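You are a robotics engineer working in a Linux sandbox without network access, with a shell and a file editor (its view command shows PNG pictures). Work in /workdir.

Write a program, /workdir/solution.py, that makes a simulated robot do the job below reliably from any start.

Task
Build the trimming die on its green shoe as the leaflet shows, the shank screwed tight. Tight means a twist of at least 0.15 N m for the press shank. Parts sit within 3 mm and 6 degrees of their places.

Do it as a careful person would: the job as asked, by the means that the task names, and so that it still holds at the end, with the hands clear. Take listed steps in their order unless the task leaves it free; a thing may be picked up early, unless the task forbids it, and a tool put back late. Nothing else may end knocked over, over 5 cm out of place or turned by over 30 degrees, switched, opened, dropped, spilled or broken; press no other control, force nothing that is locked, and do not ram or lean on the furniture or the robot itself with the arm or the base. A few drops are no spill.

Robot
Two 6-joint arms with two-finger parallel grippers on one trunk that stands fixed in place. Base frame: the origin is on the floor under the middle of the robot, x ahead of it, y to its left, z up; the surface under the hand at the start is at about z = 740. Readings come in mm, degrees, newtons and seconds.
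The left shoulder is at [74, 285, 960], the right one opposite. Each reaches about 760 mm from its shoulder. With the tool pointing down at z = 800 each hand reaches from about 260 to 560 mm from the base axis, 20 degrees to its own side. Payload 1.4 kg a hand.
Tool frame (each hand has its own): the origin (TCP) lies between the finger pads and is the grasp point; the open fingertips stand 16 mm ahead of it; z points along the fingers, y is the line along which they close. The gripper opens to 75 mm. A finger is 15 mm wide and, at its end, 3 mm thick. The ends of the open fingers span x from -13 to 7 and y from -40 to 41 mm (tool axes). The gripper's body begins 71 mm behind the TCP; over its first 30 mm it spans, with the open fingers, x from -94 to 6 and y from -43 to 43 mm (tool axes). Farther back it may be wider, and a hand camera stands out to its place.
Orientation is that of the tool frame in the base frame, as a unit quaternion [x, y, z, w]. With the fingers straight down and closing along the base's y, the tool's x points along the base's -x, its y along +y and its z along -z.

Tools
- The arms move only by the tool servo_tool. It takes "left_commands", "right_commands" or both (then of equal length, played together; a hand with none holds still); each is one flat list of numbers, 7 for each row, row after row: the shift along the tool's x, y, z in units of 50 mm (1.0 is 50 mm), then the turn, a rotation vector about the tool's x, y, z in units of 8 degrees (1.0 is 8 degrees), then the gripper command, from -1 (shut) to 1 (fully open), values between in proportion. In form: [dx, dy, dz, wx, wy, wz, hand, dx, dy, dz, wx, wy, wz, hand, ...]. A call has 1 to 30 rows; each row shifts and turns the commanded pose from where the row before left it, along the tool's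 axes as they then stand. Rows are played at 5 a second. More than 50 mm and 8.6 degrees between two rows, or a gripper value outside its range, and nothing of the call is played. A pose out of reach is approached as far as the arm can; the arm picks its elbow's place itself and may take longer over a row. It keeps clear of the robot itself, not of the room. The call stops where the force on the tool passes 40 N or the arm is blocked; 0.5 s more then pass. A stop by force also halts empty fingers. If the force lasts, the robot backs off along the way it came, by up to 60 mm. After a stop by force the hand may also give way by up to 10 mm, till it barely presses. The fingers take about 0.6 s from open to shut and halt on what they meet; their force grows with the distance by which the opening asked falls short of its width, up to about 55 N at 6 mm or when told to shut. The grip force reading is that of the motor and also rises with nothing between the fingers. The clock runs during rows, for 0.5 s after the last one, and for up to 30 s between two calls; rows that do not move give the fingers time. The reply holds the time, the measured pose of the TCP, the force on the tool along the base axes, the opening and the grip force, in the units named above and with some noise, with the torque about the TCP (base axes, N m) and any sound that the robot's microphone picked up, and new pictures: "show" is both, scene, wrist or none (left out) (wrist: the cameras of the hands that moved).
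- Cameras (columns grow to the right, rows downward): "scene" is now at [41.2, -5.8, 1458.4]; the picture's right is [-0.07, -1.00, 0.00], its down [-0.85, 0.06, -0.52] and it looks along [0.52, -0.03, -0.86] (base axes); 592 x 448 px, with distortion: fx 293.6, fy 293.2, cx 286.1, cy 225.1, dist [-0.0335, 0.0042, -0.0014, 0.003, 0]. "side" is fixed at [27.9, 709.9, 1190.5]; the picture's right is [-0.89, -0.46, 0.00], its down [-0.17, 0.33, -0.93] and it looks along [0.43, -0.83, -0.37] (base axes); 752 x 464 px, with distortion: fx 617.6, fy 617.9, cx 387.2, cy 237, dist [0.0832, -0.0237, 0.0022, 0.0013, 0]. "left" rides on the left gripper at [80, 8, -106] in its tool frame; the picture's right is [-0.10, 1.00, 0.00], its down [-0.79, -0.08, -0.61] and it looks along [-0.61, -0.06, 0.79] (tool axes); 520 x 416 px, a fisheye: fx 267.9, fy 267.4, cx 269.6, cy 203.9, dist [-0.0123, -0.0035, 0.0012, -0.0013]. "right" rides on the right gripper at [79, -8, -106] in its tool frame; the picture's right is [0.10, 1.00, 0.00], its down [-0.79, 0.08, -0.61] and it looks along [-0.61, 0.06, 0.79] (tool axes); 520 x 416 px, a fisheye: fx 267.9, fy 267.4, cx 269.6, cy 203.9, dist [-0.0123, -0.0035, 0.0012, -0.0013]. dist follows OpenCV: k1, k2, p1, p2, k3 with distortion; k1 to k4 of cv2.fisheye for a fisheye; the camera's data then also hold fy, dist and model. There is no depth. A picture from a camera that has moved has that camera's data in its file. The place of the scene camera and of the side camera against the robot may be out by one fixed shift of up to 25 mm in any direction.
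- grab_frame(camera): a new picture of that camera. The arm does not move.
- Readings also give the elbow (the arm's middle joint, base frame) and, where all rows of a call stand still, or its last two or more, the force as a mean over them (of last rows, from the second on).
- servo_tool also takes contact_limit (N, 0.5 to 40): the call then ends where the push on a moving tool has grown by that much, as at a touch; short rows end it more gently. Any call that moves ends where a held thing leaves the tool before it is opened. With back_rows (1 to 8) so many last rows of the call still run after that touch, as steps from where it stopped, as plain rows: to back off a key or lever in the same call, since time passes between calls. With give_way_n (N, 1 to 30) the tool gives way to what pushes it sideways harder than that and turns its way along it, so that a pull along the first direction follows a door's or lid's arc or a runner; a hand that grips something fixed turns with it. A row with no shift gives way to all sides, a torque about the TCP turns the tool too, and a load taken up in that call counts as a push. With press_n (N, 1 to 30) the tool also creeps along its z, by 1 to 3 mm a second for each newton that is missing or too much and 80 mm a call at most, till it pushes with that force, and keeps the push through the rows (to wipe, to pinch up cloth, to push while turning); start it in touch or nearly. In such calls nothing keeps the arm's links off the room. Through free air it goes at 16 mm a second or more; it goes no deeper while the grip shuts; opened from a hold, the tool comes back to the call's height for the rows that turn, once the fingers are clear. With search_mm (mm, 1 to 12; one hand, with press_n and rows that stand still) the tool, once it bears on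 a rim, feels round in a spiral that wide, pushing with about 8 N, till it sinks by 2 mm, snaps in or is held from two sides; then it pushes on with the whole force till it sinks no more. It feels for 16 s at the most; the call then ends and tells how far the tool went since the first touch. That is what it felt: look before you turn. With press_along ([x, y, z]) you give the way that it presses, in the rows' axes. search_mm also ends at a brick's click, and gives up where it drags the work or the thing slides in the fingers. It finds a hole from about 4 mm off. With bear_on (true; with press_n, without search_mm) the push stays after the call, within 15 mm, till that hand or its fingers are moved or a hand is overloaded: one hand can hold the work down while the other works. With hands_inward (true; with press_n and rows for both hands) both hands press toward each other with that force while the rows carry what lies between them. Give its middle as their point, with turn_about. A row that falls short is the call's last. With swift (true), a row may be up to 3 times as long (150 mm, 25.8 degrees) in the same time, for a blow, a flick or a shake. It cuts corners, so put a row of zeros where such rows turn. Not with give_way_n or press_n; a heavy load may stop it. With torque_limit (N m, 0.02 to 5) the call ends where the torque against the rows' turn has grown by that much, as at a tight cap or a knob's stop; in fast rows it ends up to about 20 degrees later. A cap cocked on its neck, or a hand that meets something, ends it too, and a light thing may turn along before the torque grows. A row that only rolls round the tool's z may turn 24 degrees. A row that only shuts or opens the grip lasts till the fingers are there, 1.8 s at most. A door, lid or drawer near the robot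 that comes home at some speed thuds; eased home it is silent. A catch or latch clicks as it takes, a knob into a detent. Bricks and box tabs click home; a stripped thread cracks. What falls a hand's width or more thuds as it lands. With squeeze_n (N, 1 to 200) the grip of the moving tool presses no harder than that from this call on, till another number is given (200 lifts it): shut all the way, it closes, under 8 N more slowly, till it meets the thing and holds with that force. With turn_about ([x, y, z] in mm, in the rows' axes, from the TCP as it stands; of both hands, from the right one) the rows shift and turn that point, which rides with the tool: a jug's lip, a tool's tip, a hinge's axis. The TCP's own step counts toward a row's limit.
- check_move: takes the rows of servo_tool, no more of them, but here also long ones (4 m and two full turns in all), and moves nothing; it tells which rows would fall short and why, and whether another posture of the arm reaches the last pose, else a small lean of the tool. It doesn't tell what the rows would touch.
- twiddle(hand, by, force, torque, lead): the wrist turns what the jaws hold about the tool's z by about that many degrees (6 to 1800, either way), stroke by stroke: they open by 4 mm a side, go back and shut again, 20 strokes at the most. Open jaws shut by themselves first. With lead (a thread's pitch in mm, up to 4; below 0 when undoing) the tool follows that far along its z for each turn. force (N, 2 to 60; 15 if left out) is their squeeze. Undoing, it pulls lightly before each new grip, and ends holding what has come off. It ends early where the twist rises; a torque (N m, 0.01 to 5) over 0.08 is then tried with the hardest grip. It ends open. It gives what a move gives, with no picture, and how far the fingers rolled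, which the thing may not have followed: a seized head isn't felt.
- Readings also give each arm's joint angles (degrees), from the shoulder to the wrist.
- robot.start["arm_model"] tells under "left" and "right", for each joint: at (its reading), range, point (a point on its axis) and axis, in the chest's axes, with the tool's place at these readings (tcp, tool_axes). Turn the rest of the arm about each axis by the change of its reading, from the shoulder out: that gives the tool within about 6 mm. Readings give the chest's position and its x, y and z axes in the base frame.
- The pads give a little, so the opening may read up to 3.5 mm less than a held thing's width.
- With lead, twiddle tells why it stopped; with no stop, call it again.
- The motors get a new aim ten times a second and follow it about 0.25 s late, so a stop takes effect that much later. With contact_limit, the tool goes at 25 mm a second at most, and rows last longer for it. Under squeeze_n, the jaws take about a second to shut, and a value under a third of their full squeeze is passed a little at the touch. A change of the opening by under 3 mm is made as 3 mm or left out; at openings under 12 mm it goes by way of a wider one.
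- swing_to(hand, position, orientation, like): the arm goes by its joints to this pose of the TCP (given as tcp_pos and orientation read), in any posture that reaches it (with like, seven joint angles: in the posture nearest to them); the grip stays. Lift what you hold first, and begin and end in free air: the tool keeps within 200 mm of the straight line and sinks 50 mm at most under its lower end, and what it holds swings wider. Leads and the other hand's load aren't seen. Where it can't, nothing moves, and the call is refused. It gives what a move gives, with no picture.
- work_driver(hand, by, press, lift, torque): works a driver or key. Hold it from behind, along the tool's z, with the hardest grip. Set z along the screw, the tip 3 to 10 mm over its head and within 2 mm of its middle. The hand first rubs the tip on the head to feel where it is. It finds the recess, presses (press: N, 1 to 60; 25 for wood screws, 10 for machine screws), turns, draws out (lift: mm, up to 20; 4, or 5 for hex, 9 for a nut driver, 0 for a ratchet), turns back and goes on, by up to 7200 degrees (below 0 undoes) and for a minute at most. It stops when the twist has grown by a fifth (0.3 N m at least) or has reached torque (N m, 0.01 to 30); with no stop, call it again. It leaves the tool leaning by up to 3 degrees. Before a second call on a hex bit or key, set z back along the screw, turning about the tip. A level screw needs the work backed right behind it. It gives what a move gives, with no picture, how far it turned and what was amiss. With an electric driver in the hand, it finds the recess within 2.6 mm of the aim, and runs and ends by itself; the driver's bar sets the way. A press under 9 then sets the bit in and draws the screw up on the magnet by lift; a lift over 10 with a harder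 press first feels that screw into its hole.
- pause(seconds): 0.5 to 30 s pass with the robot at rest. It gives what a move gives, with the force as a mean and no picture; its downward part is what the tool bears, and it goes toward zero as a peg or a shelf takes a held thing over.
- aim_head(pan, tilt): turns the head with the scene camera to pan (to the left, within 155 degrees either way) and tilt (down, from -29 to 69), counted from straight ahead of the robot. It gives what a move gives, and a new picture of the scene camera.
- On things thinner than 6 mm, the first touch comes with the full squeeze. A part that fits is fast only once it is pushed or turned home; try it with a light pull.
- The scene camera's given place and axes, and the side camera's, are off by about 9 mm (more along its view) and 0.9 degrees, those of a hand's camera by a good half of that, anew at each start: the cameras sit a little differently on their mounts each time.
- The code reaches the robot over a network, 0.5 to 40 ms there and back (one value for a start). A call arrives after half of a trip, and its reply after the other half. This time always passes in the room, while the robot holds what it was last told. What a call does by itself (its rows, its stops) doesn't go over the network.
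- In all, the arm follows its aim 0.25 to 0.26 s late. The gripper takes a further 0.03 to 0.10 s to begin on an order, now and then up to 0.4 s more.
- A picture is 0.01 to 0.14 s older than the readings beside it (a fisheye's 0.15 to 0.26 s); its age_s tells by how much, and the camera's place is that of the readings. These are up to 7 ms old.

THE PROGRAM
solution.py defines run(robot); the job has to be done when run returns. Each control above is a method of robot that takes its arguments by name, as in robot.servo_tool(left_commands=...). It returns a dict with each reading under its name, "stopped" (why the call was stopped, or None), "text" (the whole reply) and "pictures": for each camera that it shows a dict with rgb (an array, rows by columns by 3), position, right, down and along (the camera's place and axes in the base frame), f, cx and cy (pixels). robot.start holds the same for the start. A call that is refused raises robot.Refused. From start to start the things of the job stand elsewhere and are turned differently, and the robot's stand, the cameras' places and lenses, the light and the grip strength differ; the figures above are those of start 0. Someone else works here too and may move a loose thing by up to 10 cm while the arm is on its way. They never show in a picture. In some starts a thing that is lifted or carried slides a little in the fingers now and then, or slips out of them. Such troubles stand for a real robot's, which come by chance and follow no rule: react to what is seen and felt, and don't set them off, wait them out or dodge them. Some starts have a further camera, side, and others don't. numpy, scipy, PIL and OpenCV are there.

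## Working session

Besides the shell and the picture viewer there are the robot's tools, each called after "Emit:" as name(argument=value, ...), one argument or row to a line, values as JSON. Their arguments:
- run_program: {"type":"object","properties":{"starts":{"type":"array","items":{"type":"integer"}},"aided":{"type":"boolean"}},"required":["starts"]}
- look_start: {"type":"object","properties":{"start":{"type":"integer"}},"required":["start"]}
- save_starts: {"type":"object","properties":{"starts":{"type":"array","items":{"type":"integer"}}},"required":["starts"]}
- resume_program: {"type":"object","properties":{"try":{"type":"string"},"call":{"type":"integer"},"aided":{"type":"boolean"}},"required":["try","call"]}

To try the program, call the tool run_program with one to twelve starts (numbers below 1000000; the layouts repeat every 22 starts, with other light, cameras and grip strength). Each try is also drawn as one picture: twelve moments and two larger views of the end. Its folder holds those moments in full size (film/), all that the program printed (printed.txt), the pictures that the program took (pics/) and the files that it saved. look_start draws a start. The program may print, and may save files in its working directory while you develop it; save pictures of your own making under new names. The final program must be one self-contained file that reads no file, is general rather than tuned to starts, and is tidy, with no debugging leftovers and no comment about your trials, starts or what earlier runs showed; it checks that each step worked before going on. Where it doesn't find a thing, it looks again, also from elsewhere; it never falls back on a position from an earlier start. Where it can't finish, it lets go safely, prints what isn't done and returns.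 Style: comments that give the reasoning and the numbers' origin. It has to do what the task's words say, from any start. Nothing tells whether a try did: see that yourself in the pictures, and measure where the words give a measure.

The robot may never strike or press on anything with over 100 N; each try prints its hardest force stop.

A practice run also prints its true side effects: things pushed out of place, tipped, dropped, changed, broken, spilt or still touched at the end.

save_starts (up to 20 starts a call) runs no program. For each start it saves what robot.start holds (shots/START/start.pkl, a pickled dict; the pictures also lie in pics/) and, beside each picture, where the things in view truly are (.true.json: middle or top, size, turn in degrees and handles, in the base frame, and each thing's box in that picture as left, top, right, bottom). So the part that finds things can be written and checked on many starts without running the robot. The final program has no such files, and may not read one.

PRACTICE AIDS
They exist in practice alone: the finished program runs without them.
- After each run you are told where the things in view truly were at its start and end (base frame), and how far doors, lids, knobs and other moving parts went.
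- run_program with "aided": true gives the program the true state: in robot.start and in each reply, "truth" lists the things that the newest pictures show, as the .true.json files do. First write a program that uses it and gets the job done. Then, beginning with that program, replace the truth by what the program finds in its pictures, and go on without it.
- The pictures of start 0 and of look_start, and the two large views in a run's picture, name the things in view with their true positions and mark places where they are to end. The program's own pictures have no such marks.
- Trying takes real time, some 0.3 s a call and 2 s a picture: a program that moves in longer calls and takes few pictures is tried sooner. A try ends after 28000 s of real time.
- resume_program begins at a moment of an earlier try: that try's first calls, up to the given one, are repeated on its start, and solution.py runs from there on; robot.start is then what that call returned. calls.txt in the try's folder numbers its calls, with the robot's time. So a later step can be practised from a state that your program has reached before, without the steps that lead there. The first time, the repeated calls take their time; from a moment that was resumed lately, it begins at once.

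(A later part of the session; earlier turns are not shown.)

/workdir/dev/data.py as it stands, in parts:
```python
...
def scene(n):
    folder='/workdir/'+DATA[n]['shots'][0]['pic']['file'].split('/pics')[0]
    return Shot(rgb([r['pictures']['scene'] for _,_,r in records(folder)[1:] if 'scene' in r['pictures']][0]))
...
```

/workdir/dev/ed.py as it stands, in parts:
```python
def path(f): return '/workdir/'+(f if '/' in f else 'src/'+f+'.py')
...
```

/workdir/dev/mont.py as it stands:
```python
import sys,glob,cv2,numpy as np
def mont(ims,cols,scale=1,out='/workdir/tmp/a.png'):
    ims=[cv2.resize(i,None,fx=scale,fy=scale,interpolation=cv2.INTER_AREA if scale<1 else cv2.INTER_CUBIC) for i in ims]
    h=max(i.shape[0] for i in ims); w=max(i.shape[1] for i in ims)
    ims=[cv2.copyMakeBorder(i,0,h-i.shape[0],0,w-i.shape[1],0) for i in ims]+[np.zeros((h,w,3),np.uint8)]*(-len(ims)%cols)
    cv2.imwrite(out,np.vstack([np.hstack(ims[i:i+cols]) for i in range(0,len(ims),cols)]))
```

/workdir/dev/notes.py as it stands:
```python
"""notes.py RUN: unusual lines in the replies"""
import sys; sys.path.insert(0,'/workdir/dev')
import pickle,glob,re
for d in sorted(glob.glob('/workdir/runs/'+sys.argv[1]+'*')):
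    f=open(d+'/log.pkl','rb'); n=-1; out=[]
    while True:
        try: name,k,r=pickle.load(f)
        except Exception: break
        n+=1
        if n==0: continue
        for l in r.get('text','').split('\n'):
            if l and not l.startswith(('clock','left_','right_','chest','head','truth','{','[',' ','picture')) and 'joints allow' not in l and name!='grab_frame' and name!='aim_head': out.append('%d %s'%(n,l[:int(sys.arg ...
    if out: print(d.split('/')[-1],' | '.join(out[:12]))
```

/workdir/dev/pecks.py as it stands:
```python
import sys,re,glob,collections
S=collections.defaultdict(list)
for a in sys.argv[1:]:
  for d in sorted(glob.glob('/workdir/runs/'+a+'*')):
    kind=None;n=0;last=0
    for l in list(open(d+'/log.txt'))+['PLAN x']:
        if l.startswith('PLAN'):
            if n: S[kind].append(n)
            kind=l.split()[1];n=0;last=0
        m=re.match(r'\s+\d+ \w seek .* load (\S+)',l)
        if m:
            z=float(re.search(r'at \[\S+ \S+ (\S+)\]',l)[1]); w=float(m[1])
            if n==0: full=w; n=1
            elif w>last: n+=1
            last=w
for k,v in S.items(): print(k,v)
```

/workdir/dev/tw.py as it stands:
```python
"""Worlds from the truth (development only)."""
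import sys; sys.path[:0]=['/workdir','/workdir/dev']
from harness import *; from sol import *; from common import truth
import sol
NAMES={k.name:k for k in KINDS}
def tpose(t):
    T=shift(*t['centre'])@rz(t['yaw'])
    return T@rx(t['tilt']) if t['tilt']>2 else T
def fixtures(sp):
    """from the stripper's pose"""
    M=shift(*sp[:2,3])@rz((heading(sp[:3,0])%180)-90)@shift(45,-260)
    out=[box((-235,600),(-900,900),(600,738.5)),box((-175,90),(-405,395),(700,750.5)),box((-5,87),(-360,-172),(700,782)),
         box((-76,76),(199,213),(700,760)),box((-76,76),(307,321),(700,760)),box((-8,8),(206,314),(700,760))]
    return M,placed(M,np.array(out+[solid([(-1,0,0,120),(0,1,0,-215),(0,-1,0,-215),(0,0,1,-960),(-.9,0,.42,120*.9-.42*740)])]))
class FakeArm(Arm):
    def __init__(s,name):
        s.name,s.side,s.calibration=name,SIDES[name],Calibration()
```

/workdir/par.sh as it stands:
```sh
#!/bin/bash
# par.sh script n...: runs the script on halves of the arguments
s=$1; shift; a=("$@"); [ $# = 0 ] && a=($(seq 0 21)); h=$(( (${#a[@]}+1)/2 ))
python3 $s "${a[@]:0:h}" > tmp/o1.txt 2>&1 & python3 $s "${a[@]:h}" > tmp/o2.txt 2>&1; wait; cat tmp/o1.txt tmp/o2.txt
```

Emit:
run_program(
  starts=[9,13,14,4,6,8],
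  aided=true,
)

```text
start 9: the program ran to its end; ended at 1327 s after 701 calls; force stops 0; side effects: none; picture: runs/033_start9/film.png
truly, at the start (base frame, mm): die shoe middle [514.0, -66.0, 768.0], turned 89.0 degrees; dowel pin middle [405.0, -47.0, 774.0], turned -174.0 degrees; dowel pin middle [348.0, -171.0, 774.0], turned 163.0 degrees; dowel pin middle [317.0, -155.0, 774.0], turned -151.0 degrees; dowel pin middle [278.0, -238.0, 762.0], turned -37.0 degrees; die block middle [282.0, 290.0, 756.0], turned 106.0 degrees; guide pillar middle [546.0, -235.0, 819.0], turned -90.0 degrees; stop collar middle [335.0, -412.0, 764.0], turned 107.0 degrees; die spring middle [502.0, -434.0, 754.0], turned 114.0 degrees; guide bush middle [281.0, 28.0, 749.0], turned 143.0 degrees; die block middle [309.0, 122.0, 761.0], turned 27.0 degrees; guide pillar middle [546.0, -335.0, 819.0], turned -90.0 degrees; stop collar middle [329.0, -248.0, 764.0], turned -128.0 degrees; die spring middle [596.0, -400.0, 754.0], turned -157.0 degrees; guide bush middle [343.0, -102.0, 761.0], turned -174.0 degrees; stripper plate middle [435.0, 240.0, 764.0], turned -90.0 degrees
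truly, at the end (base frame, mm): die shoe middle [514.0, -66.0, 768.0], turned 89.0 degrees; dowel pin middle [540.0, -29.0, 778.0], turned 168.0 degrees; dowel pin middle [490.0, -28.0, 778.0], turned 154.0 degrees; dowel pin middle [489.0, -104.0, 778.0], turned 41.0 degrees; dowel pin middle [538.0, -105.0, 778.0], turned 164.0 degrees; die block middle [495.0, -66.0, 793.0], turned -90.0 degrees; guide pillar middle [515.0, 10.0, 817.0], turned -69.0 degrees; stop collar middle [512.0, -142.0, 796.0], turned -72.0 degrees; die spring middle [512.0, -143.0, 830.0], turned -151.0 degrees; guide bush middle [516.0, 10.0, 854.0], turned -120.0 degrees; die block middle [534.0, -66.0, 793.0], turned 88.0 degrees; guide pillar middle [512.0, -142.0, 817.0], turned -69.0 degrees; stop collar middle [515.0, 10.0, 796.0], turned -140.0 degrees; die spring middle [515.0, 10.0, 830.0], turned -97.0 degrees; guide bush middle [512.0, -142.0, 854.0], turned 106.0 degrees; stripper plate middle [513.0, -66.0, 812.0], turned -91.0 degrees
done
calls 701 clock 1327.0 cpu 49 MB 358

start 13: the program ran to its end; ended at 1228 s after 634 calls; force stops 0; side effects: none; picture: runs/033_start13/film.png
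truly, at the start (base frame, mm): die shoe middle [480.0, 30.0, 768.0], turned -90.0 degrees; dowel pin middle [386.0, -122.0, 774.0], turned 107.0 degrees; dowel pin middle [277.0, -265.0, 762.0], turned -36.0 degrees; dowel pin middle [272.0, -343.0, 762.0], turned 178.0 degrees; dowel pin middle [394.0, 11.0, 774.0], turned 74.0 degrees; die block middle [316.0, 392.0, 761.0], turned -95.0 degrees; guide pillar middle [546.0, -185.0, 819.0], turned -90.0 degrees; stop collar middle [273.0, -308.0, 752.0], turned 78.0 degrees; die spring middle [352.0, -71.0, 766.0], turned -12.0 degrees; guide bush middle [310.0, 0.0, 761.0], turned -16.0 degrees; die block middle [310.0, 229.0, 761.0], turned -29.0 degrees; guide pillar middle [546.0, -285.0, 819.0], turned -90.0 degrees; stop collar middle [443.0, -274.0, 764.0], turned -144.0 degrees; die spring middle [337.0, -391.0, 754.0], turned 35.0 degrees; guide bush middle [430.0, -345.0, 761.0], turned -105.0 degrees; stripper plate middle [435.0, 290.0, 764.0], turned -90.0 degrees
truly, at the end (base frame, mm): die shoe middle [480.0, 30.0, 768.0], turned -90.0 degrees; dowel pin middle [505.0, -8.0, 778.0], turned 166.0 degrees; dowel pin middle [505.0, 68.0, 778.0], turned -73.0 degrees; dowel pin middle [455.0, -8.0, 778.0], turned -161.0 degrees; dowel pin middle [456.0, 68.0, 778.0], turned -89.0 degrees; die block middle [500.0, 31.0, 793.0], turned 90.0 degrees; guide pillar middle [481.0, 106.0, 817.0], turned -45.0 degrees; stop collar middle [480.0, -46.0, 796.0], turned 114.0 degrees; die spring middle [481.0, 107.0, 830.0], turned 23.0 degrees; guide bush middle [480.0, 107.0, 854.0], turned 56.0 degrees; die block middle [461.0, 30.0, 793.0], turned -91.0 degrees; guide pillar middle [480.0, -46.0,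 817.0], turned -55.0 degrees; stop collar middle [481.0, 106.0, 796.0], turned -21.0 degrees; die spring middle [480.0, -46.0, 830.0], turned 161.0 degrees; guide bush middle [480.0, -46.0, 854.0], turned -9.0 degrees; stripper plate middle [480.0, 30.0, 812.0], turned 90.0 degrees
done
calls 634 clock 1228.5 cpu 46 MB 355

start 14: the program ran to its end; ended at 1444 s after 755 calls; force stops 0; side effects: none; picture: runs/033_start14/film.png
truly, at the start (base frame, mm): die shoe middle [483.0, 63.0, 768.0], turned 83.0 degrees; dowel pin middle [262.0, 93.0, 762.0], turned 78.0 degrees; dowel pin middle [430.0, -220.0, 774.0], turned -96.0 degrees; dowel pin middle [362.0, -300.0, 774.0], turned 115.0 degrees; dowel pin middle [258.0, -213.0, 762.0], turned 65.0 degrees; die block middle [301.0, 398.0, 761.0], turned -148.0 degrees; guide pillar middle [549.0, -124.0, 819.0], turned -89.0 degrees; stop collar middle [290.0, 45.0, 752.0], turned -143.0 degrees; die spring middle [415.0, -293.0, 766.0], turned 43.0 degrees; guide bush middle [426.0, -168.0, 761.0], turned -96.0 degrees; die block middle [338.0, 253.0, 761.0], turned -57.0 degrees; guide pillar middle [550.0, -224.0, 819.0], turned -89.0 degrees; stop collar middle [367.0, 159.0, 764.0], turned 81.0 degrees; die spring middle [266.0, -151.0, 754.0], turned 47.0 degrees; guide bush middle [352.0, -184.0, 761.0], turned -52.0 degrees; stripper plate middle [433.0, 349.0, 764.0], turned -89.0 degrees
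truly, at the end (base frame, mm): die shoe middle [484.0, 63.0, 768.0], turned 83.0 degrees; dowel pin middle [464.0, 104.0, 778.0], turned 102.0 degrees; dowel pin middle [504.0, 22.0, 778.0], turned -130.0 degrees; dowel pin middle [454.0, 28.0, 778.0], turned 146.0 degrees; dowel pin middle [513.0, 97.0, 779.0], turned 128.0 degrees; die block middle [503.0, 60.0, 793.0], turned 84.0 degrees; guide pillar middle [493.0, 138.0, 817.0], turned -63.0 degrees; stop collar middle [474.0, -13.0, 796.0], turned 158.0 degrees; die spring middle [473.0, -13.0, 830.0], turned 30.0 degrees; guide bush middle [473.0, -12.0, 854.0], turned -127.0 degrees; die block middle [464.0, 65.0, 793.0], turned -97.0 degrees; guide pillar middle [474.0, -13.0, 817.0], turned -70.0 degrees; stop collar middle [493.0, 138.0, 796.0], turned 122.0 degrees; die spring middle [493.0, 138.0, 830.0], turned 120.0 degrees; guide bush middle [492.0, 139.0, 854.0], turned -28.0 degrees; stripper plate middle [483.0, 63.0, 812.0], turned 83.0 degrees
done
calls 755 clock 1443.9 cpu 50 MB 350

start 4: the program ran to its end; ended at 1300 s after 664 calls; force stops 0; side effects: none; picture: runs/033_start4/film.png
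truly, at the start (base frame, mm): die shoe middle [427.0, 19.0, 768.0], turned -74.0 degrees; dowel pin middle [588.0, -312.0, 762.0], turned -65.0 degrees; dowel pin middle [297.0, -30.0, 774.0], turned 83.0 degrees; dowel pin middle [347.0, -211.0, 774.0], turned 35.0 degrees; dowel pin middle [310.0, -401.0, 762.0], turned 15.0 degrees; die block middle [246.0, 369.0, 761.0], turned -135.0 degrees; guide pillar middle [480.0, -161.0, 819.0], turned -90.0 degrees; stop collar middle [208.0, -79.0, 752.0], turned -178.0 degrees; die spring middle [385.0, -380.0, 753.0], turned -177.0 degrees; guide bush middle [305.0, 107.0, 761.0], turned -63.0 degrees; die block middle [345.0, 460.0, 759.0], turned -180.0 degrees; guide pillar middle [480.0, -261.0, 819.0], turned -90.0 degrees; stop collar middle [557.0, -256.0, 752.0], turned 140.0 degrees; die spring middle [325.0, -176.0, 766.0], turned 178.0 degrees; guide bush middle [227.0, -336.0, 750.0], turned -105.0 degrees; stripper plate middle [369.0, 314.0, 764.0], turned -90.0 degrees
truly, at the end (base frame, mm): die shoe middle [427.0, 19.0, 768.0], turned -74.0 degrees; dowel pin middle [440.0, 62.0, 778.0], turned -30.0 degrees; dowel pin middle [393.0, 48.0, 778.0], turned -91.0 degrees; dowel pin middle [462.0, -11.0, 778.0], turned 72.0 degrees; dowel pin middle [414.0, -25.0, 778.0], turned -167.0 degrees; die block middle [408.0, 13.0, 793.0], turned -75.0 degrees; guide pillar middle [405.0, 91.0, 817.0], turned -51.0 degrees; stop collar middle [406.0, 92.0, 796.0], turned -142.0 degrees; die spring middle [406.0, 91.0, 830.0], turned -92.0 degrees; guide bush middle [405.0, 91.0, 854.0], turned 12.0 degrees; die block middle [446.0, 24.0, 793.0], turned 106.0 degrees; guide pillar middle [448.0, -55.0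, 817.0], turned -37.0 degrees; stop collar middle [448.0, -54.0, 796.0], turned 157.0 degrees; die spring middle [448.0, -55.0, 830.0], turned 13.0 degrees; guide bush middle [447.0, -56.0, 854.0], turned 139.0 degrees; stripper plate middle [427.0, 19.0, 812.0], turned 106.0 degrees
done
calls 664 clock 1299.9 cpu 48 MB 354

start 6: the program ran to its end; ended at 1263 s after 649 calls; force stops 0; side effects: none; picture: runs/033_start6/film.png
truly, at the start (base frame, mm): die shoe middle [480.0, -20.0, 768.0], turned -90.0 degrees; dowel pin middle [360.0, 12.0, 774.0], turned -16.0 degrees; dowel pin middle [289.0, -282.0, 762.0], turned 147.0 degrees; dowel pin middle [403.0, -36.0, 774.0], turned -145.0 degrees; dowel pin middle [254.0, -254.0, 762.0], turned -127.0 degrees; die block middle [299.0, 304.0, 760.0], turned -121.0 degrees; guide pillar middle [546.0, -235.0, 819.0], turned -90.0 degrees; stop collar middle [288.0, -121.0, 752.0], turned -80.0 degrees; die spring middle [515.0, -456.0, 753.0], turned -173.0 degrees; guide bush middle [283.0, -408.0, 755.0], turned 83.0 degrees; die block middle [310.0, 173.0, 761.0], turned -142.0 degrees; guide pillar middle [546.0, -335.0, 819.0], turned -90.0 degrees; stop collar middle [280.0, -77.0, 752.0], turned -15.0 degrees; die spring middle [444.0, -356.0, 766.0], turned -99.0 degrees; guide bush middle [276.0, 22.0, 749.0], turned -32.0 degrees; stripper plate middle [435.0, 240.0, 764.0], turned -90.0 degrees
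truly, at the end (base frame, mm): die shoe middle [480.0, -20.0, 768.0], turned -90.0 degrees; dowel pin middle [455.0, 18.0, 778.0], turned -25.0 degrees; dowel pin middle [456.0, -58.0, 778.0], turned 68.0 degrees; dowel pin middle [506.0, 18.0, 778.0], turned -159.0 degrees; dowel pin middle [506.0, -58.0, 778.0], turned -78.0 degrees; die block middle [500.0, -20.0, 793.0], turned 90.0 degrees; guide pillar middle [480.0, 56.0, 817.0], turned -67.0 degrees; stop collar middle [480.0, 56.0, 796.0], turned -46.0 degrees; die spring middle [480.0, 56.0, 830.0], turned 42.0 degrees; guide bush middle [480.0, 55.0, 854.0], turned 3.0 degrees; die block middle [461.0, -20.0, 793.0], turned -89.0 degrees; guide pillar middle [480.0, -96.0, 817.0], turned -67.0 degrees; stop collar middle [480.0, -96.0, 796.0], turned -100.0 degrees; die spring middle [479.0, -97.0, 830.0], turned -122.0 degrees; guide bush middle [480.0, -97.0, 854.0], turned 121.0 degrees; stripper plate middle [479.0, -20.0, 812.0], turned -90.0 degrees
done
calls 649 clock 1262.9 cpu 50 MB 453

start 8: the program ran to its end; ended at 1383 s after 695 calls; force stops 0; side effects: none; picture: runs/033_start8/film.png
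truly, at the start (base frame, mm): die shoe middle [480.0, 130.0, 768.0], turned -90.0 degrees; dowel pin middle [455.0, -226.0, 774.0], turned -44.0 degrees; dowel pin middle [617.0, -198.0, 762.0], turned -55.0 degrees; dowel pin middle [278.0, -125.0, 762.0], turned 72.0 degrees; dowel pin middle [565.0, -33.0, 774.0], turned -157.0 degrees; die block middle [313.0, 491.0, 761.0], turned 173.0 degrees; guide pillar middle [546.0, -85.0, 819.0], turned -90.0 degrees; stop collar middle [272.0, -167.0, 752.0], turned -163.0 degrees; die spring middle [353.0, -145.0, 766.0], turned 50.0 degrees; guide bush middle [308.0, 9.0, 761.0], turned 104.0 degrees; die block middle [296.0, 216.0, 759.0], turned -130.0 degrees; guide pillar middle [546.0, -185.0, 819.0], turned -90.0 degrees; stop collar middle [360.0, -70.0, 764.0], turned -146.0 degrees; die spring middle [383.0, -260.0, 766.0], turned -123.0 degrees; guide bush middle [474.0, -280.0, 753.0], turned -163.0 degrees; stripper plate middle [435.0, 390.0, 764.0], turned -90.0 degrees
truly, at the end (base frame, mm): die shoe middle [480.0, 130.0, 768.0], turned -90.0 degrees; dowel pin middle [455.0, 92.0, 778.0], turned 16.0 degrees; dowel pin middle [505.0, 92.0, 779.0], turned -82.0 degrees; dowel pin middle [455.0, 168.0, 778.0], turned -67.0 degrees; dowel pin middle [505.0, 168.0, 778.0], turned -96.0 degrees; die block middle [500.0, 130.0, 793.0], turned 91.0 degrees; guide pillar middle [481.0, 206.0, 817.0], turned -90.0 degrees; stop collar middle [480.0, 53.0, 796.0], turned 15.0 degrees; die spring middle [482.0, 206.0, 830.0], turned 79.0 degrees; guide bush middle [480.0, 206.0, 854.0], turned -178.0 degrees; die block middle [460.0, 130.0, 793.0], turned -90.0 degrees; guide pillar middle [480.0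, 53.0, 817.0], turned -61.0 degrees; stop collar middle [481.0, 206.0, 796.0], turned 165.0 degrees; die spring middle [480.0, 53.0, 830.0], turned -157.0 degrees; guide bush middle [481.0, 53.0, 854.0], turned 17.0 degrees; stripper plate middle [481.0, 129.0, 812.0], turned 89.0 degrees
done
calls 695 clock 1383.3 cpu 51 MB 349
```

```bash
cd /workdir && cat > dev/sum.sh <<'E'
#!/bin/bash
# what was unusual, one paragraph per start
cd /workdir; python3 dev/sum.py "$@"
E
cat > dev/sum.py <<'E'
import sys,re,glob
for a in sys.argv[1:]:
  for d in sorted(glob.glob('/workdir/runs/'+a+'*')):
    segs=[]; cur=None
    for l in open(d+'/log.txt'):
        l=l.rstrip()
        m=re.match(r'PLAN (\w+) (.) cost (\d+) at (\[.*?\]) tilt (\d+) grip .*? pitch (\d+)/\d+ (seat|to|over)',l)
        if m: cur=['%s(%s%s p%s%s)'%(m[1],m[2],' t'+m[5] if int(m[5])>3 else '',m[6],'' if m[7]=='seat' else ' '+m[7]),m[7]!='seat' or int(m[3])>19]; segs.append(cur); continue
        if cur is None: cur=['',False]; segs.append(cur)
        m=re.match(r'  left (\S+)\s*(TRUE\[\S+ \S+ (\S+)\])?',l)
        if m and (float(m[1])>1.4 or m[3] and abs(float(m[3]))>1.5): cur[0]+=' %s%s'%(m[1],'e'+m[3] if m[3] else ''); cur[1]=True
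        if l.startswith('PLAN'): cur[0]+=' '+l; cur[1]=True
        if l.startswith('!') and not l.startswith('! stop in') or 'Error' in l:
            l=re.sub(r'the arm did not get there: (stopped in row \d+ \(\w+ hand\): )?|\(the readings.*|; the commanded.*|TROUBLE |the ','',l); cur[0]+=' '+l.replace('! ','!'); cur[1]=True
        m=re.match(r'  fit set_square (\w+) .* score (\S+)/\d+ moved \[(\S+) (\S+) \S+ \S+ \S+ (\S+)\]',l)
        if m: cur[0]+=' sq-%s(%s %s %s°)'%(m[1][:2],m[3],m[4],m[5]); cur[1]=True
    print('#',d.split('start')[-1],' | '.join(s for s,k in segs if k))
E
dev/sum.sh 033; python3 dev/pecks.py 033; python3 dev/notes.py 033 | cut -c1-400
```

```text
# 13 shank(r t89 p31 to) | shank(l t90 p30) sq-pl(0.7 -0.4 -2.0°) sq-pl(0.2 0.1 0.1°) sq-pu(0.2 -0.1 -0.6°)
# 14 block(l t12 p8 to) | block(l p18) !265 held thing left tool | block(l p0) !284 held thing left tool | spring(r p31) !443 die spring is not where it was | bush(r p43) 2.0e0.0 !push home | bush(l p42) 1.6e-0.6 !push home | shank(r t90 p7) 4.6 !push home sq-pl(0.3 -0.2 -1.1°) sq-pl(0.5 0.5 0.2°) sq-pu(0.0 0.2 -0.9°)
# 4 block(l p1 to) | plate(l p12) !453 held thing left tool | shank(l t90 p12) 2.8 !push home sq-pl(1.0 -0.8 -2.1°) sq-pl(-0.6 0.7 -0.1°) sq-pu(-0.1 0.8 -0.6°)
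# 6 pin(r p24) !slide 4.0 | block(l t14 p18 to) | bush(r t92 p12 to) | shank(r t89 p35) sq-pl(-0.4 1.5 -1.2°) sq-pl(-0.6 -0.7 0.2°) sq-pu(-0.1 -0.2 -1.7°)
# 8 pin(r p41) 3.3e-0.3 !push home | collar(l p18) !324 held thing left tool | plate(l p6) !466 held thing left tool | bush(l p42) 2.0e-1.0 !push home | shank(r t89 p12) sq-pl(0.3 -1.0 -2.3°) sq-pl(-0.6 0 0.1°) sq-pu(0.1 0.0 -1.4°)
# 9 block(l t12 p24 to) | bush(r p42) 8.1e-1.1 !push home 2.5e-0.5 !push home | shank(r t68 p32) !594 press shank is not where it was | shank(r t91 p7) sq-pl(0.8 1.4 -1.2°) sq-pl(0.5 0.0 0.1°) sq-pu(0.1 0.3 -1.6°)
pin [1, 1, 5, 1, 3, 2, 2, 2, 3, 4, 1, 1, 1, 1, 1, 2, 2, 1, 1, 1, 1, 1, 3, 1]
block [1, 1, 1, 1, 1, 1, 1, 2, 1, 1, 1, 4]
pillar [1, 1, 1, 1, 1, 1, 1, 1, 1, 1, 2, 2]
collar [1, 1, 1, 1, 1, 1, 1, 1, 1, 1, 1, 1]
stripper [1, 1, 1, 1, 1, 1]
spring [1, 1, 1, 1, 1, 1, 1, 1, 1, 1, 1, 1]
plate [1, 1, 1, 1, 1, 1]
bush [1, 1, 1, 1, 1, 1, 1, 1, 1, 1, 1, 1]
punch [1, 1, 1, 2, 1, 2]
shank [2, 1, 1, 3, 1, 1]
033_start14 264 stopped in row 4 (left hand): the held thing left the tool; the comman | 283 stopped in row 8 (left hand): the held thing left the tool; the comman
033_start4 452 stopped in row 6 (left hand): the held thing left the tool; the comman
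033_start8 323 stopped in row 8 (left hand): the held thing left the tool; the comman | 465 stopped in row 6 (left hand): the held thing left the tool; the comman
```

View /workdir/runs/033_start8/film.png

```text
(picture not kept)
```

```bash
cd /workdir && cp -r src tmp/src_033 && ./par.sh tmp/p2.py; cat tmp/p3.py; python3 - <<'E'
import sys; sys.path[:0]=['/workdir/dev','/workdir/tmp']
from mont import mont; import cv2
ims=[]
for n in (2,16,3,20,0,5):
    import glob
    f=glob.glob('/workdir/shots/%d/pics/*scene.png'%n)[0]; im=cv2.imread(f)
    im=cv2.resize(im[90:330,90:500],None,fx=1.6,fy=1.6,interpolation=cv2.INTER_CUBIC); cv2.putText(im,str(n),(5,20),0,.8,(0,0,255),2); ims.append(im)
mont(ims,2)
E
```

```text
 0 !!pun[317, -15, 757] t84 5s
 1 sha>29 8s
 2 !!pin[719, -215, 762] t1 !!blo[429, 289, 762] t1 !!str[530, 312, 765] t1 !!pla[620, 312, 765] t0 !!sha[700, -329, 754] t90 8s
 3 !!pin[646, -219, 747] t90 bus>35 14s
 4 blo>21 6s
 5 col21 spr>20 !!pun[313, 85, 754] t83 8s
 6 blo>21 bus>33 15s
 7 4s
 8 4s
 9 blo>21 5s
10 pin>27 6s
11 4s
12 3s
13 sha>29 9s
14 blo>22 4s
15 pin>27 blo>21 sha>28 10s
16 !!pin[739, -364, 762] t1 !!blo[452, 261, 761] t0 !!str[536, 190, 764] t0 !!pla[626, 190, 765] t0 !!bus[663, -101, 761] t1 12s
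17 pin>43 pin20 sha>29 10s
18 pin>38 pin20 5s
19 pla>23 bus>35 13s
20 !!pin[599, -299, 748] t90 6s
21 pin>40 pin20 spr>21 8s
import sys; sys.path[:0]=['/workdir/tmp']
from p2 import *
import sol
def feas(job,p,sl):
    out=[]
    for a in job.arms:
        s=Stances(a,p.kind,p.T,sl,30,p.kind.likes); n0=np.isfinite(s.best).sum(); s.check(np.arange(len(s.best))); out.append(((s.best+p.kind.costs).min(),n0))
    return min(out)[0],max(o[1] for o in out)
for n,kind,at in ((2,PIN,(719,-215)),(2,SHANK,(700,-329)),(3,PIN,(646,-219)),(16,PIN,(739,-364)),(16,BUSH,(663,-101)),(20,PIN,(599,-299))):
    job=world(n)
    for k in KINDS[:KINDS.index(kind)]:
        for p,s in zip(job.of_kind(k,False),k.seats): p.seat=s
    job.update_poses()
    p=min(job.of_kind(kind,False),key=lambda p:norm(p.T[:2,3]-at)); print(n,kind.name,'mat frame',carry(inv(job.mat),p.T[:3,3]).round(),'axis',p.T[:3,2].round(1),'all: %.1f %d'%feas(job,p,job.solids(p)),'bench only: %.1f'%feas(job,p,job.floor)[0],'rack at',carry(inv(job.mat),np.mean([q.T[:3,3] for q in world(n).of_kind(PILLAR,False)],0)).round(), 'd rack %.1f'%distance_to(job.holders[:1],carry(p.T,kind.points)).min())
    shoe=placed(job.calibration.shoe(),SHOE.solids); loose=lambda w:[q.solids() for q in job.parts if q is not p and not w(q)]
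    for nm,sl in (('no pillars',[job.leaflet,job.holders,shoe]+loose(lambda q:q.kind is PILLAR)),('no parts',[job.leaflet,job.holders,shoe]),('no leaflet',[job.holders,shoe]+loose(lambda q:0)),('no rack',[job.leaflet,shoe]+loose(lambda q:q.kind is PILLAR))):
        print('    ',nm,'%.1f'%feas(job,p,np.concatenate([job.floor]+sl))[0],end='')
    print()
job=world(16)
for roll in (0,3,5,7,9):
    T=shift(z=2)@job.calibration.shoe()@BLOCK.seats[0]; o=[]
    for sg in (1,-1):
      for a in job.arms:
        s=Stances(a,BLOCK,T@rx(sg*roll),job.solids(),26,BLOCK.spins); n0=np.isfinite(s.best).sum(); s.check(np.arange(len(s.best))); o.append('%d/%d %.1f'%(np.isfinite(s.best).sum(),n0,(s.best+BLOCK.costs).min()))
    print(roll,o)
```

View /workdir/tmp/a.png

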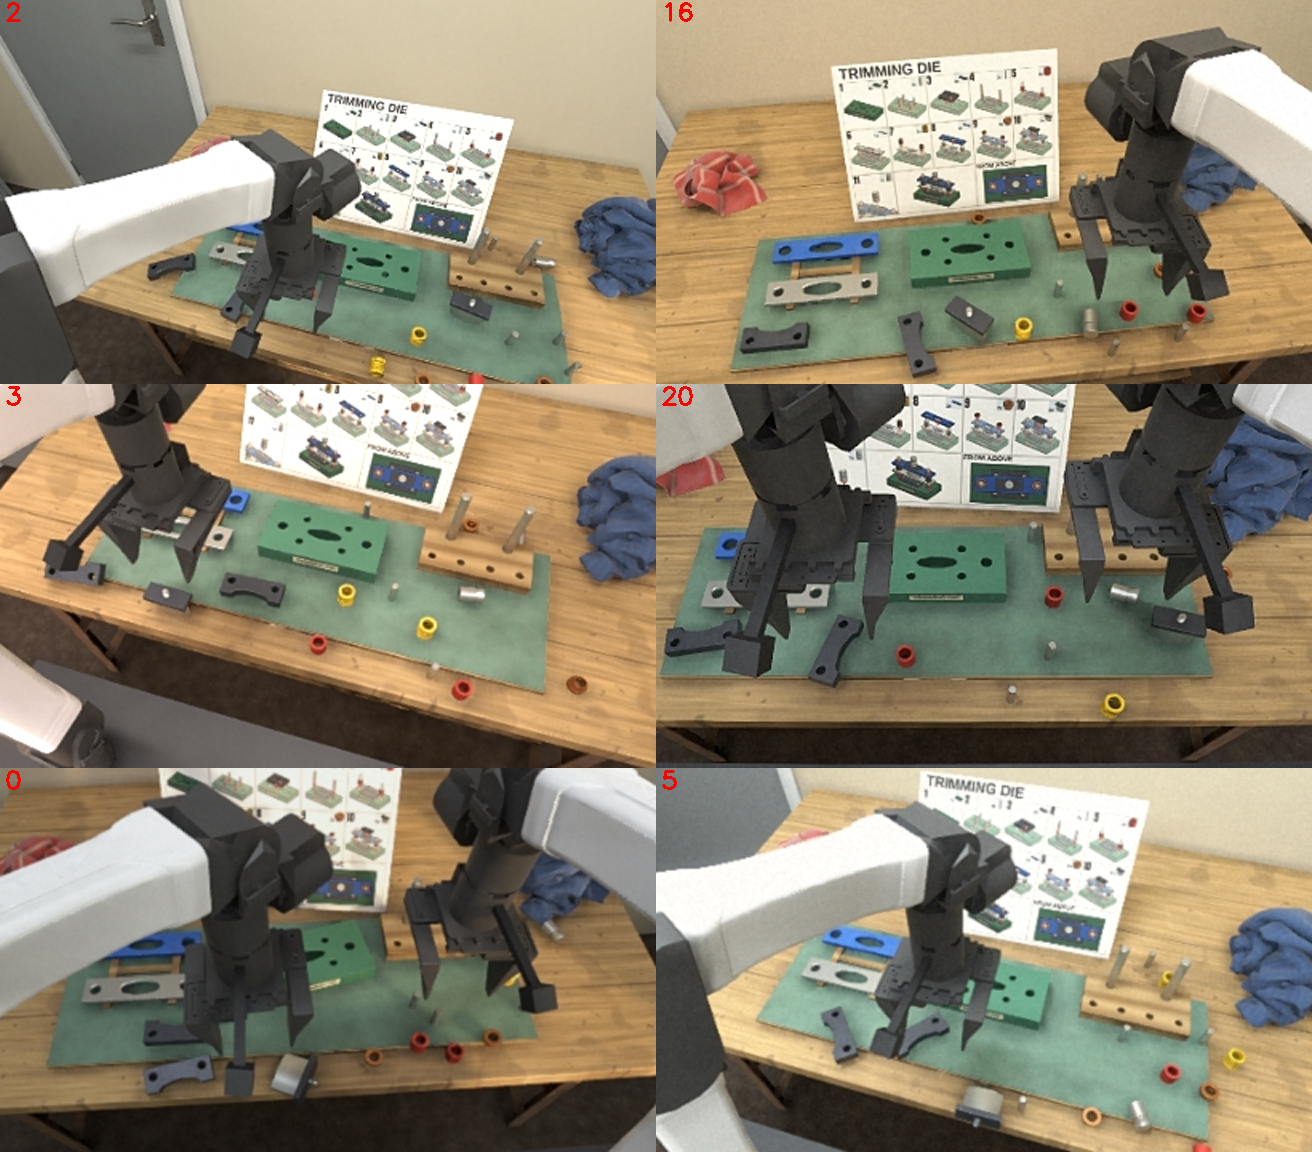

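```bash
cd /workdir && grep -n "def doubt" -A12 src/*.py; cat src/f_find.py | sed -n 1,200p | grep -v "^$" | cut -c1-170
```

```text
src/f_find.py:80:def doubt(T, mm, degrees, leaning):
src/f_find.py-81-    """How far off a part's pose may be; one that lies flat can only shift and turn on its support."""
src/f_find.py-82-    tilt = 4 if leaning else 0.7
src/f_find.py-83-    return in_frame(T, spread(mm, mm, 2 if leaning else 0.7, tilt, tilt, degrees))
src/f_find.py-84-
src/f_find.py-85-
src/f_find.py-86-class Survey:
src/f_find.py-87-    """What some shots show of the bench. Parts may lie on the supports; the blockers hide what is behind them."""
src/f_find.py-88-
src/f_find.py-89-    def __init__(self, shots, greens, mat, supports, blockers):
src/f_find.py-90-        self.shots, self.mat, self.supports, self.blockers, self.shares = shots, mat, supports, blockers, {}
src/f_find.py-91-        self.ground = PLAN + ground(supports, PLAN)[..., None] * UP
src/f_find.py-92-        self.labels = []
# ---------------------------------------------------------------------------
# Finding things. Many shots vote on the colour at each spot above the bench; patches of a
# thing's colour and outline are candidates, and a fit of its edges confirms and places them.
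# ---------------------------------------------------------------------------
CELL = 3.0
PLAN = np.stack(np.meshgrid(np.arange(165, 840, CELL), np.arange(-660, 661, CELL), [0.0], indexing="ij"), -1)[:, :, 0]
# (log red/green, log blue/green), less the mat's in the same camera, which cancels its colour cast.
COLOURS = {"green": (-0.03, 0), "wood": (0.36, -0.18), "grey": (0.21, 0.15), "blue": (-0.19, 0.63),
           "red": (0.95, 0), "yellow": (0.38, -0.75), "orange": (0.6, -0.27)}
def chroma(rgb):
    light = np.log(cv2.GaussianBlur(rgb, (0, 0), 0.7).astype(np.float32) + 10)
    return light[..., ::2] - light[..., 1:2]
def view_worth(shot, points, blockers=()):
    """How well a shot shows points: by nearness and steepness, and 0 where they are out of its sight."""
    to_eye = shot.T[:3, 3] - points
    worth = np.maximum(unit(to_eye)[:, 2] - 0.25, 0) * (300 / norm(to_eye)) ** 3
    at = np.nonzero(worth > 0.015)[0]
    at = at[shot.shows(points[at])]
    seen = np.zeros(len(points))
    seen[at] = worth[at] * ~hidden(blockers, shot.T[:3, 3], points[at], grow=-3)
    return seen
def best_views(shots, point, blockers=(), count=5):
    worth = np.array([view_worth(shot, point[None], blockers)[0] for shot in shots])
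    return [shots[k] for k in np.argsort(-worth)[:count] if worth[k] > 0]
def patches(values, solids, heights, yaws, count, allowed=True, rim=14.0):
    """Where in the plan the outline of some solids stands out most against a rim around it, as (contrast, pose)."""
    reach = -solids[..., 3].min() * 1.42 + rim
    span = CELL * np.arange(-(reach // CELL), reach // CELL + 1)
    grid = np.stack(np.meshgrid(span, span, heights, indexing="ij"), -1)
    contrasts = []
    for yaw in yaws:
        apart = distance_to(placed(rz(yaw), solids), grid).min(-1)
        inside, around = np.clip(0.5 - apart / CELL, 0, 1), (apart > 2) & (apart < 2 + rim)
        contrasts.append(cv2.filter2D(values, -1, inside / inside.sum() - around / around.sum()))
    best, turn, found = np.where(allowed, np.max(contrasts, 0), -1), np.argmax(contrasts, 0), []
    for _ in range(count):
        at = np.unravel_index(best.argmax(), best.shape)
        found.append((best[at], shift(*PLAN[at]) @ rz(yaws[turn[at]])))
        best[norm(PLAN - PLAN[at]) < 4 + 0.4 * reach] = -1
    return found
def find_green(shot, shape, level, yaws, percentiles):
    """In the head camera's picture the shoe is the greenest 3 % of the plan, and the mat the next 20 %."""
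    green = sample(chroma(shot.rgb), shot.pixel(PLAN + level * UP)) @ (-0.67, -0.33)
    _, T = patches(np.clip(green, *np.percentile(green, percentiles)), shape.solids, [-1], yaws, 1, rim=20)[0]
    return shift(z=level) @ T
def ground(solids, points):
    """The height of the highest of some solids under each point, or else the table's."""
    level = np.full(np.shape(points)[:-1], TABLE_TOP)
    for planes in solids:
        z, up = -(points[..., :2] @ planes[:, :2].T + planes[:, 3]) / (planes[:, 2] + 1e-9), planes[:, 2] > -1e-9
        top = z[..., up].min(-1)
        level = np.where((top > level) & (top > z[..., ~up].max(-1)), top, level)
    return level
def settle(kind, T, supports, axis):
    """Lets a part down onto the supports; astride an edge along that axis it tips for as long as its middle sinks."""
    poses = moved_to(steps_poses(np.outer(np.radians(np.arange(-44, 45, 2)), np.r_[0, 0, 0, axis])) @ T, T[:3, 3])
    points = carry(poses, kind.points)
    lift, k = (ground(supports, points) - points[..., 2]).max(1), len(poses) // 2
    for step in (-1, 1):
        while 0 < k < len(poses) - 1 and lift[k + step] < lift[k] - 0.02:
            k += step
    return shift(z=lift[k]) @ poses[k]
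def doubt(T, mm, degrees, leaning):
    """How far off a part's pose may be; one that lies flat can only shift and turn on its support."""
    tilt = 4 if leaning else 0.7
    return in_frame(T, spread(mm, mm, 2 if leaning else 0.7, tilt, tilt, degrees))
class Survey:
    """What some shots show of the bench. Parts may lie on the supports; the blockers hide what is behind them."""
    def __init__(self, shots, greens, mat, supports, blockers):
        self.shots, self.mat, self.supports, self.blockers, self.shares = shots, mat, supports, blockers, {}
        self.ground = PLAN + ground(supports, PLAN)[..., None] * UP
        self.labels = []
        for shot in shots:
            colour = chroma(shot.rgb) - greens[shot.taken[0]]
            self.labels.append(np.argmin([((colour - np.float32(c)) ** 2).sum(-1) for c in COLOURS.values()], 0).astype(np.uint8))
    def share(self, colour, height):
        """For each spot of the plan, the share of the shots that show that colour so high above the bench."""
        height = 6 * round(height / 6)
        if height not in self.shares:
            points = self.ground.reshape(-1, 3) + height * UP
            votes = np.zeros((len(COLOURS), len(points)), np.float32)
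            for shot, labels in zip(self.shots, self.labels):
                worth = view_worth(shot, points, self.blockers)
                at = np.nonzero(worth)[0]
                u, v = np.round(shot.pixel(points[at])).astype(int).T
                votes[labels[v, u], at] += worth[at]
            self.shares[height] = (votes / (votes.sum(0) + 0.03)).reshape(-1, *PLAN.shape[:2])
        return self.shares[height][list(COLOURS).index(colour)]
    def fixture(self, shape, colour, height, yaws, allowed, cov, others=NOTHING):
        """The best fit of a thing that stands on the bench and has its origin there."""
        _, T = patches(self.share(colour, height), shape.solids, [height - 2], yaws, 1, allowed)[0]
        T = shift(z=ground(self.supports, T[:3, 3])) @ T
        views = best_views(self.shots, T[:3, 3] + height * UP, count=8)
        return Fit(views, shape, T, cov, np.concatenate([self.blockers, others]))
    def parts(self, kind, count, others, allowed):
        """Up to that many parts of a kind, the likeliest first."""
        found, blockers = [], np.concatenate([self.blockers, others])
        for rest in kind.stands:
            lying = abs(rest[2, 2]) < 0.5
            height = rest[2, 3] + 5 if lying else carry(rest, kind.corners)[:, 2].max()
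            free = allowed & (distance_to(blockers, self.ground + max(height - 3, 4) * UP) > 3)
            yaws = np.arange(0, 180, 10 if lying or not kind.round else 180)
            # An outline does not tell a part's ends apart, and a squat one does not even tell its direction.
            sides = np.ptp(carry(rest, kind.corners)[:, :2], axis=0)
            period = 360 if len(kind.spins) == 1 or (lying and not kind.flips) else 180
            ends = range(0, period, 30 if lying and sides.max() < 1.6 * sides.min() else 180)
            for contrast, T in patches(self.share(kind.colour, height), placed(rest, kind.shape.solids),
                                       np.arange(3, height, 6), yaws, 2 * count + 3, free):
                if contrast > 0.15:
                    fits = [self.confirm(kind, T @ rz(end) @ rest, blockers) for end in ends]
                    fit = max(fits, key=lambda fit: fit.score)
                    if fit.count > 40 and distance_to(others, carry(fit.T, kind.points)).min() > -3:
                        fit.rank = (fit.score + 0.4 * contrast) * (0.5 + 0.5 * self.stands_out(fit))
                        found.append(fit)
        parts = []
        for fit in sorted(found, key=lambda fit: -fit.rank):
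            if fit.rank > 0.3 and all(norm((fit.T - part.T)[:3, 3]) > 14 for part in parts):
                parts.append(Part(kind, fit.T, fit.leaning))
                parts[-1].fit = fit
        self.spare = parts[count:]
        return parts[:count]
    def stands_out(self, fit):
        """The share of a fit's outline that has bare bench (green or wood) beside it."""
        beside = [cv2.remap(self.labels[self.shots.index(s.shot)], np.float32(s.uv + 4 * s.normals)[None], None,
                            cv2.INTER_NEAREST)[0, s.outline] for s in fit.sights]
        return np.mean(np.r_[np.hstack(beside), 9] < 2)
    def confirm(self, kind, T, blockers):
        """The best fit among the ways in which a part may have settled within a few millimetres of a candidate."""
        propped = carry(T, kind.corners)[:, 2].min()  # by the rack or the battens
        fits = []
        for aside in (0, -3, 3, -7, 7):
            for across, along in (self.mat[:3, :2].T, self.mat[:3, 1::-1].T):
                guess = shift(z=propped) @ settle(kind, shift(*aside * across) @ T, self.supports, along)
                if all(angle(guess[2, :3], fit.guess[2, :3]) > 5 or abs(guess - fit.guess)[2, 3] > 3 for fit in fits):
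                    leaning = angle(guess[2, :3], T[2, :3]) > 1 or 0.05 < abs(T[2, 2]) < 0.5
                    fits.append(Fit(best_views(self.shots, guess[:3, 3], blockers), kind.shape, guess,
                                    doubt(guess, 3, 6, leaning), blockers))
                    fits[-1].guess, fits[-1].leaning = guess, leaning
        return max(fits, key=lambda fit: fit.score - 0.04 * fit.leaning)
```

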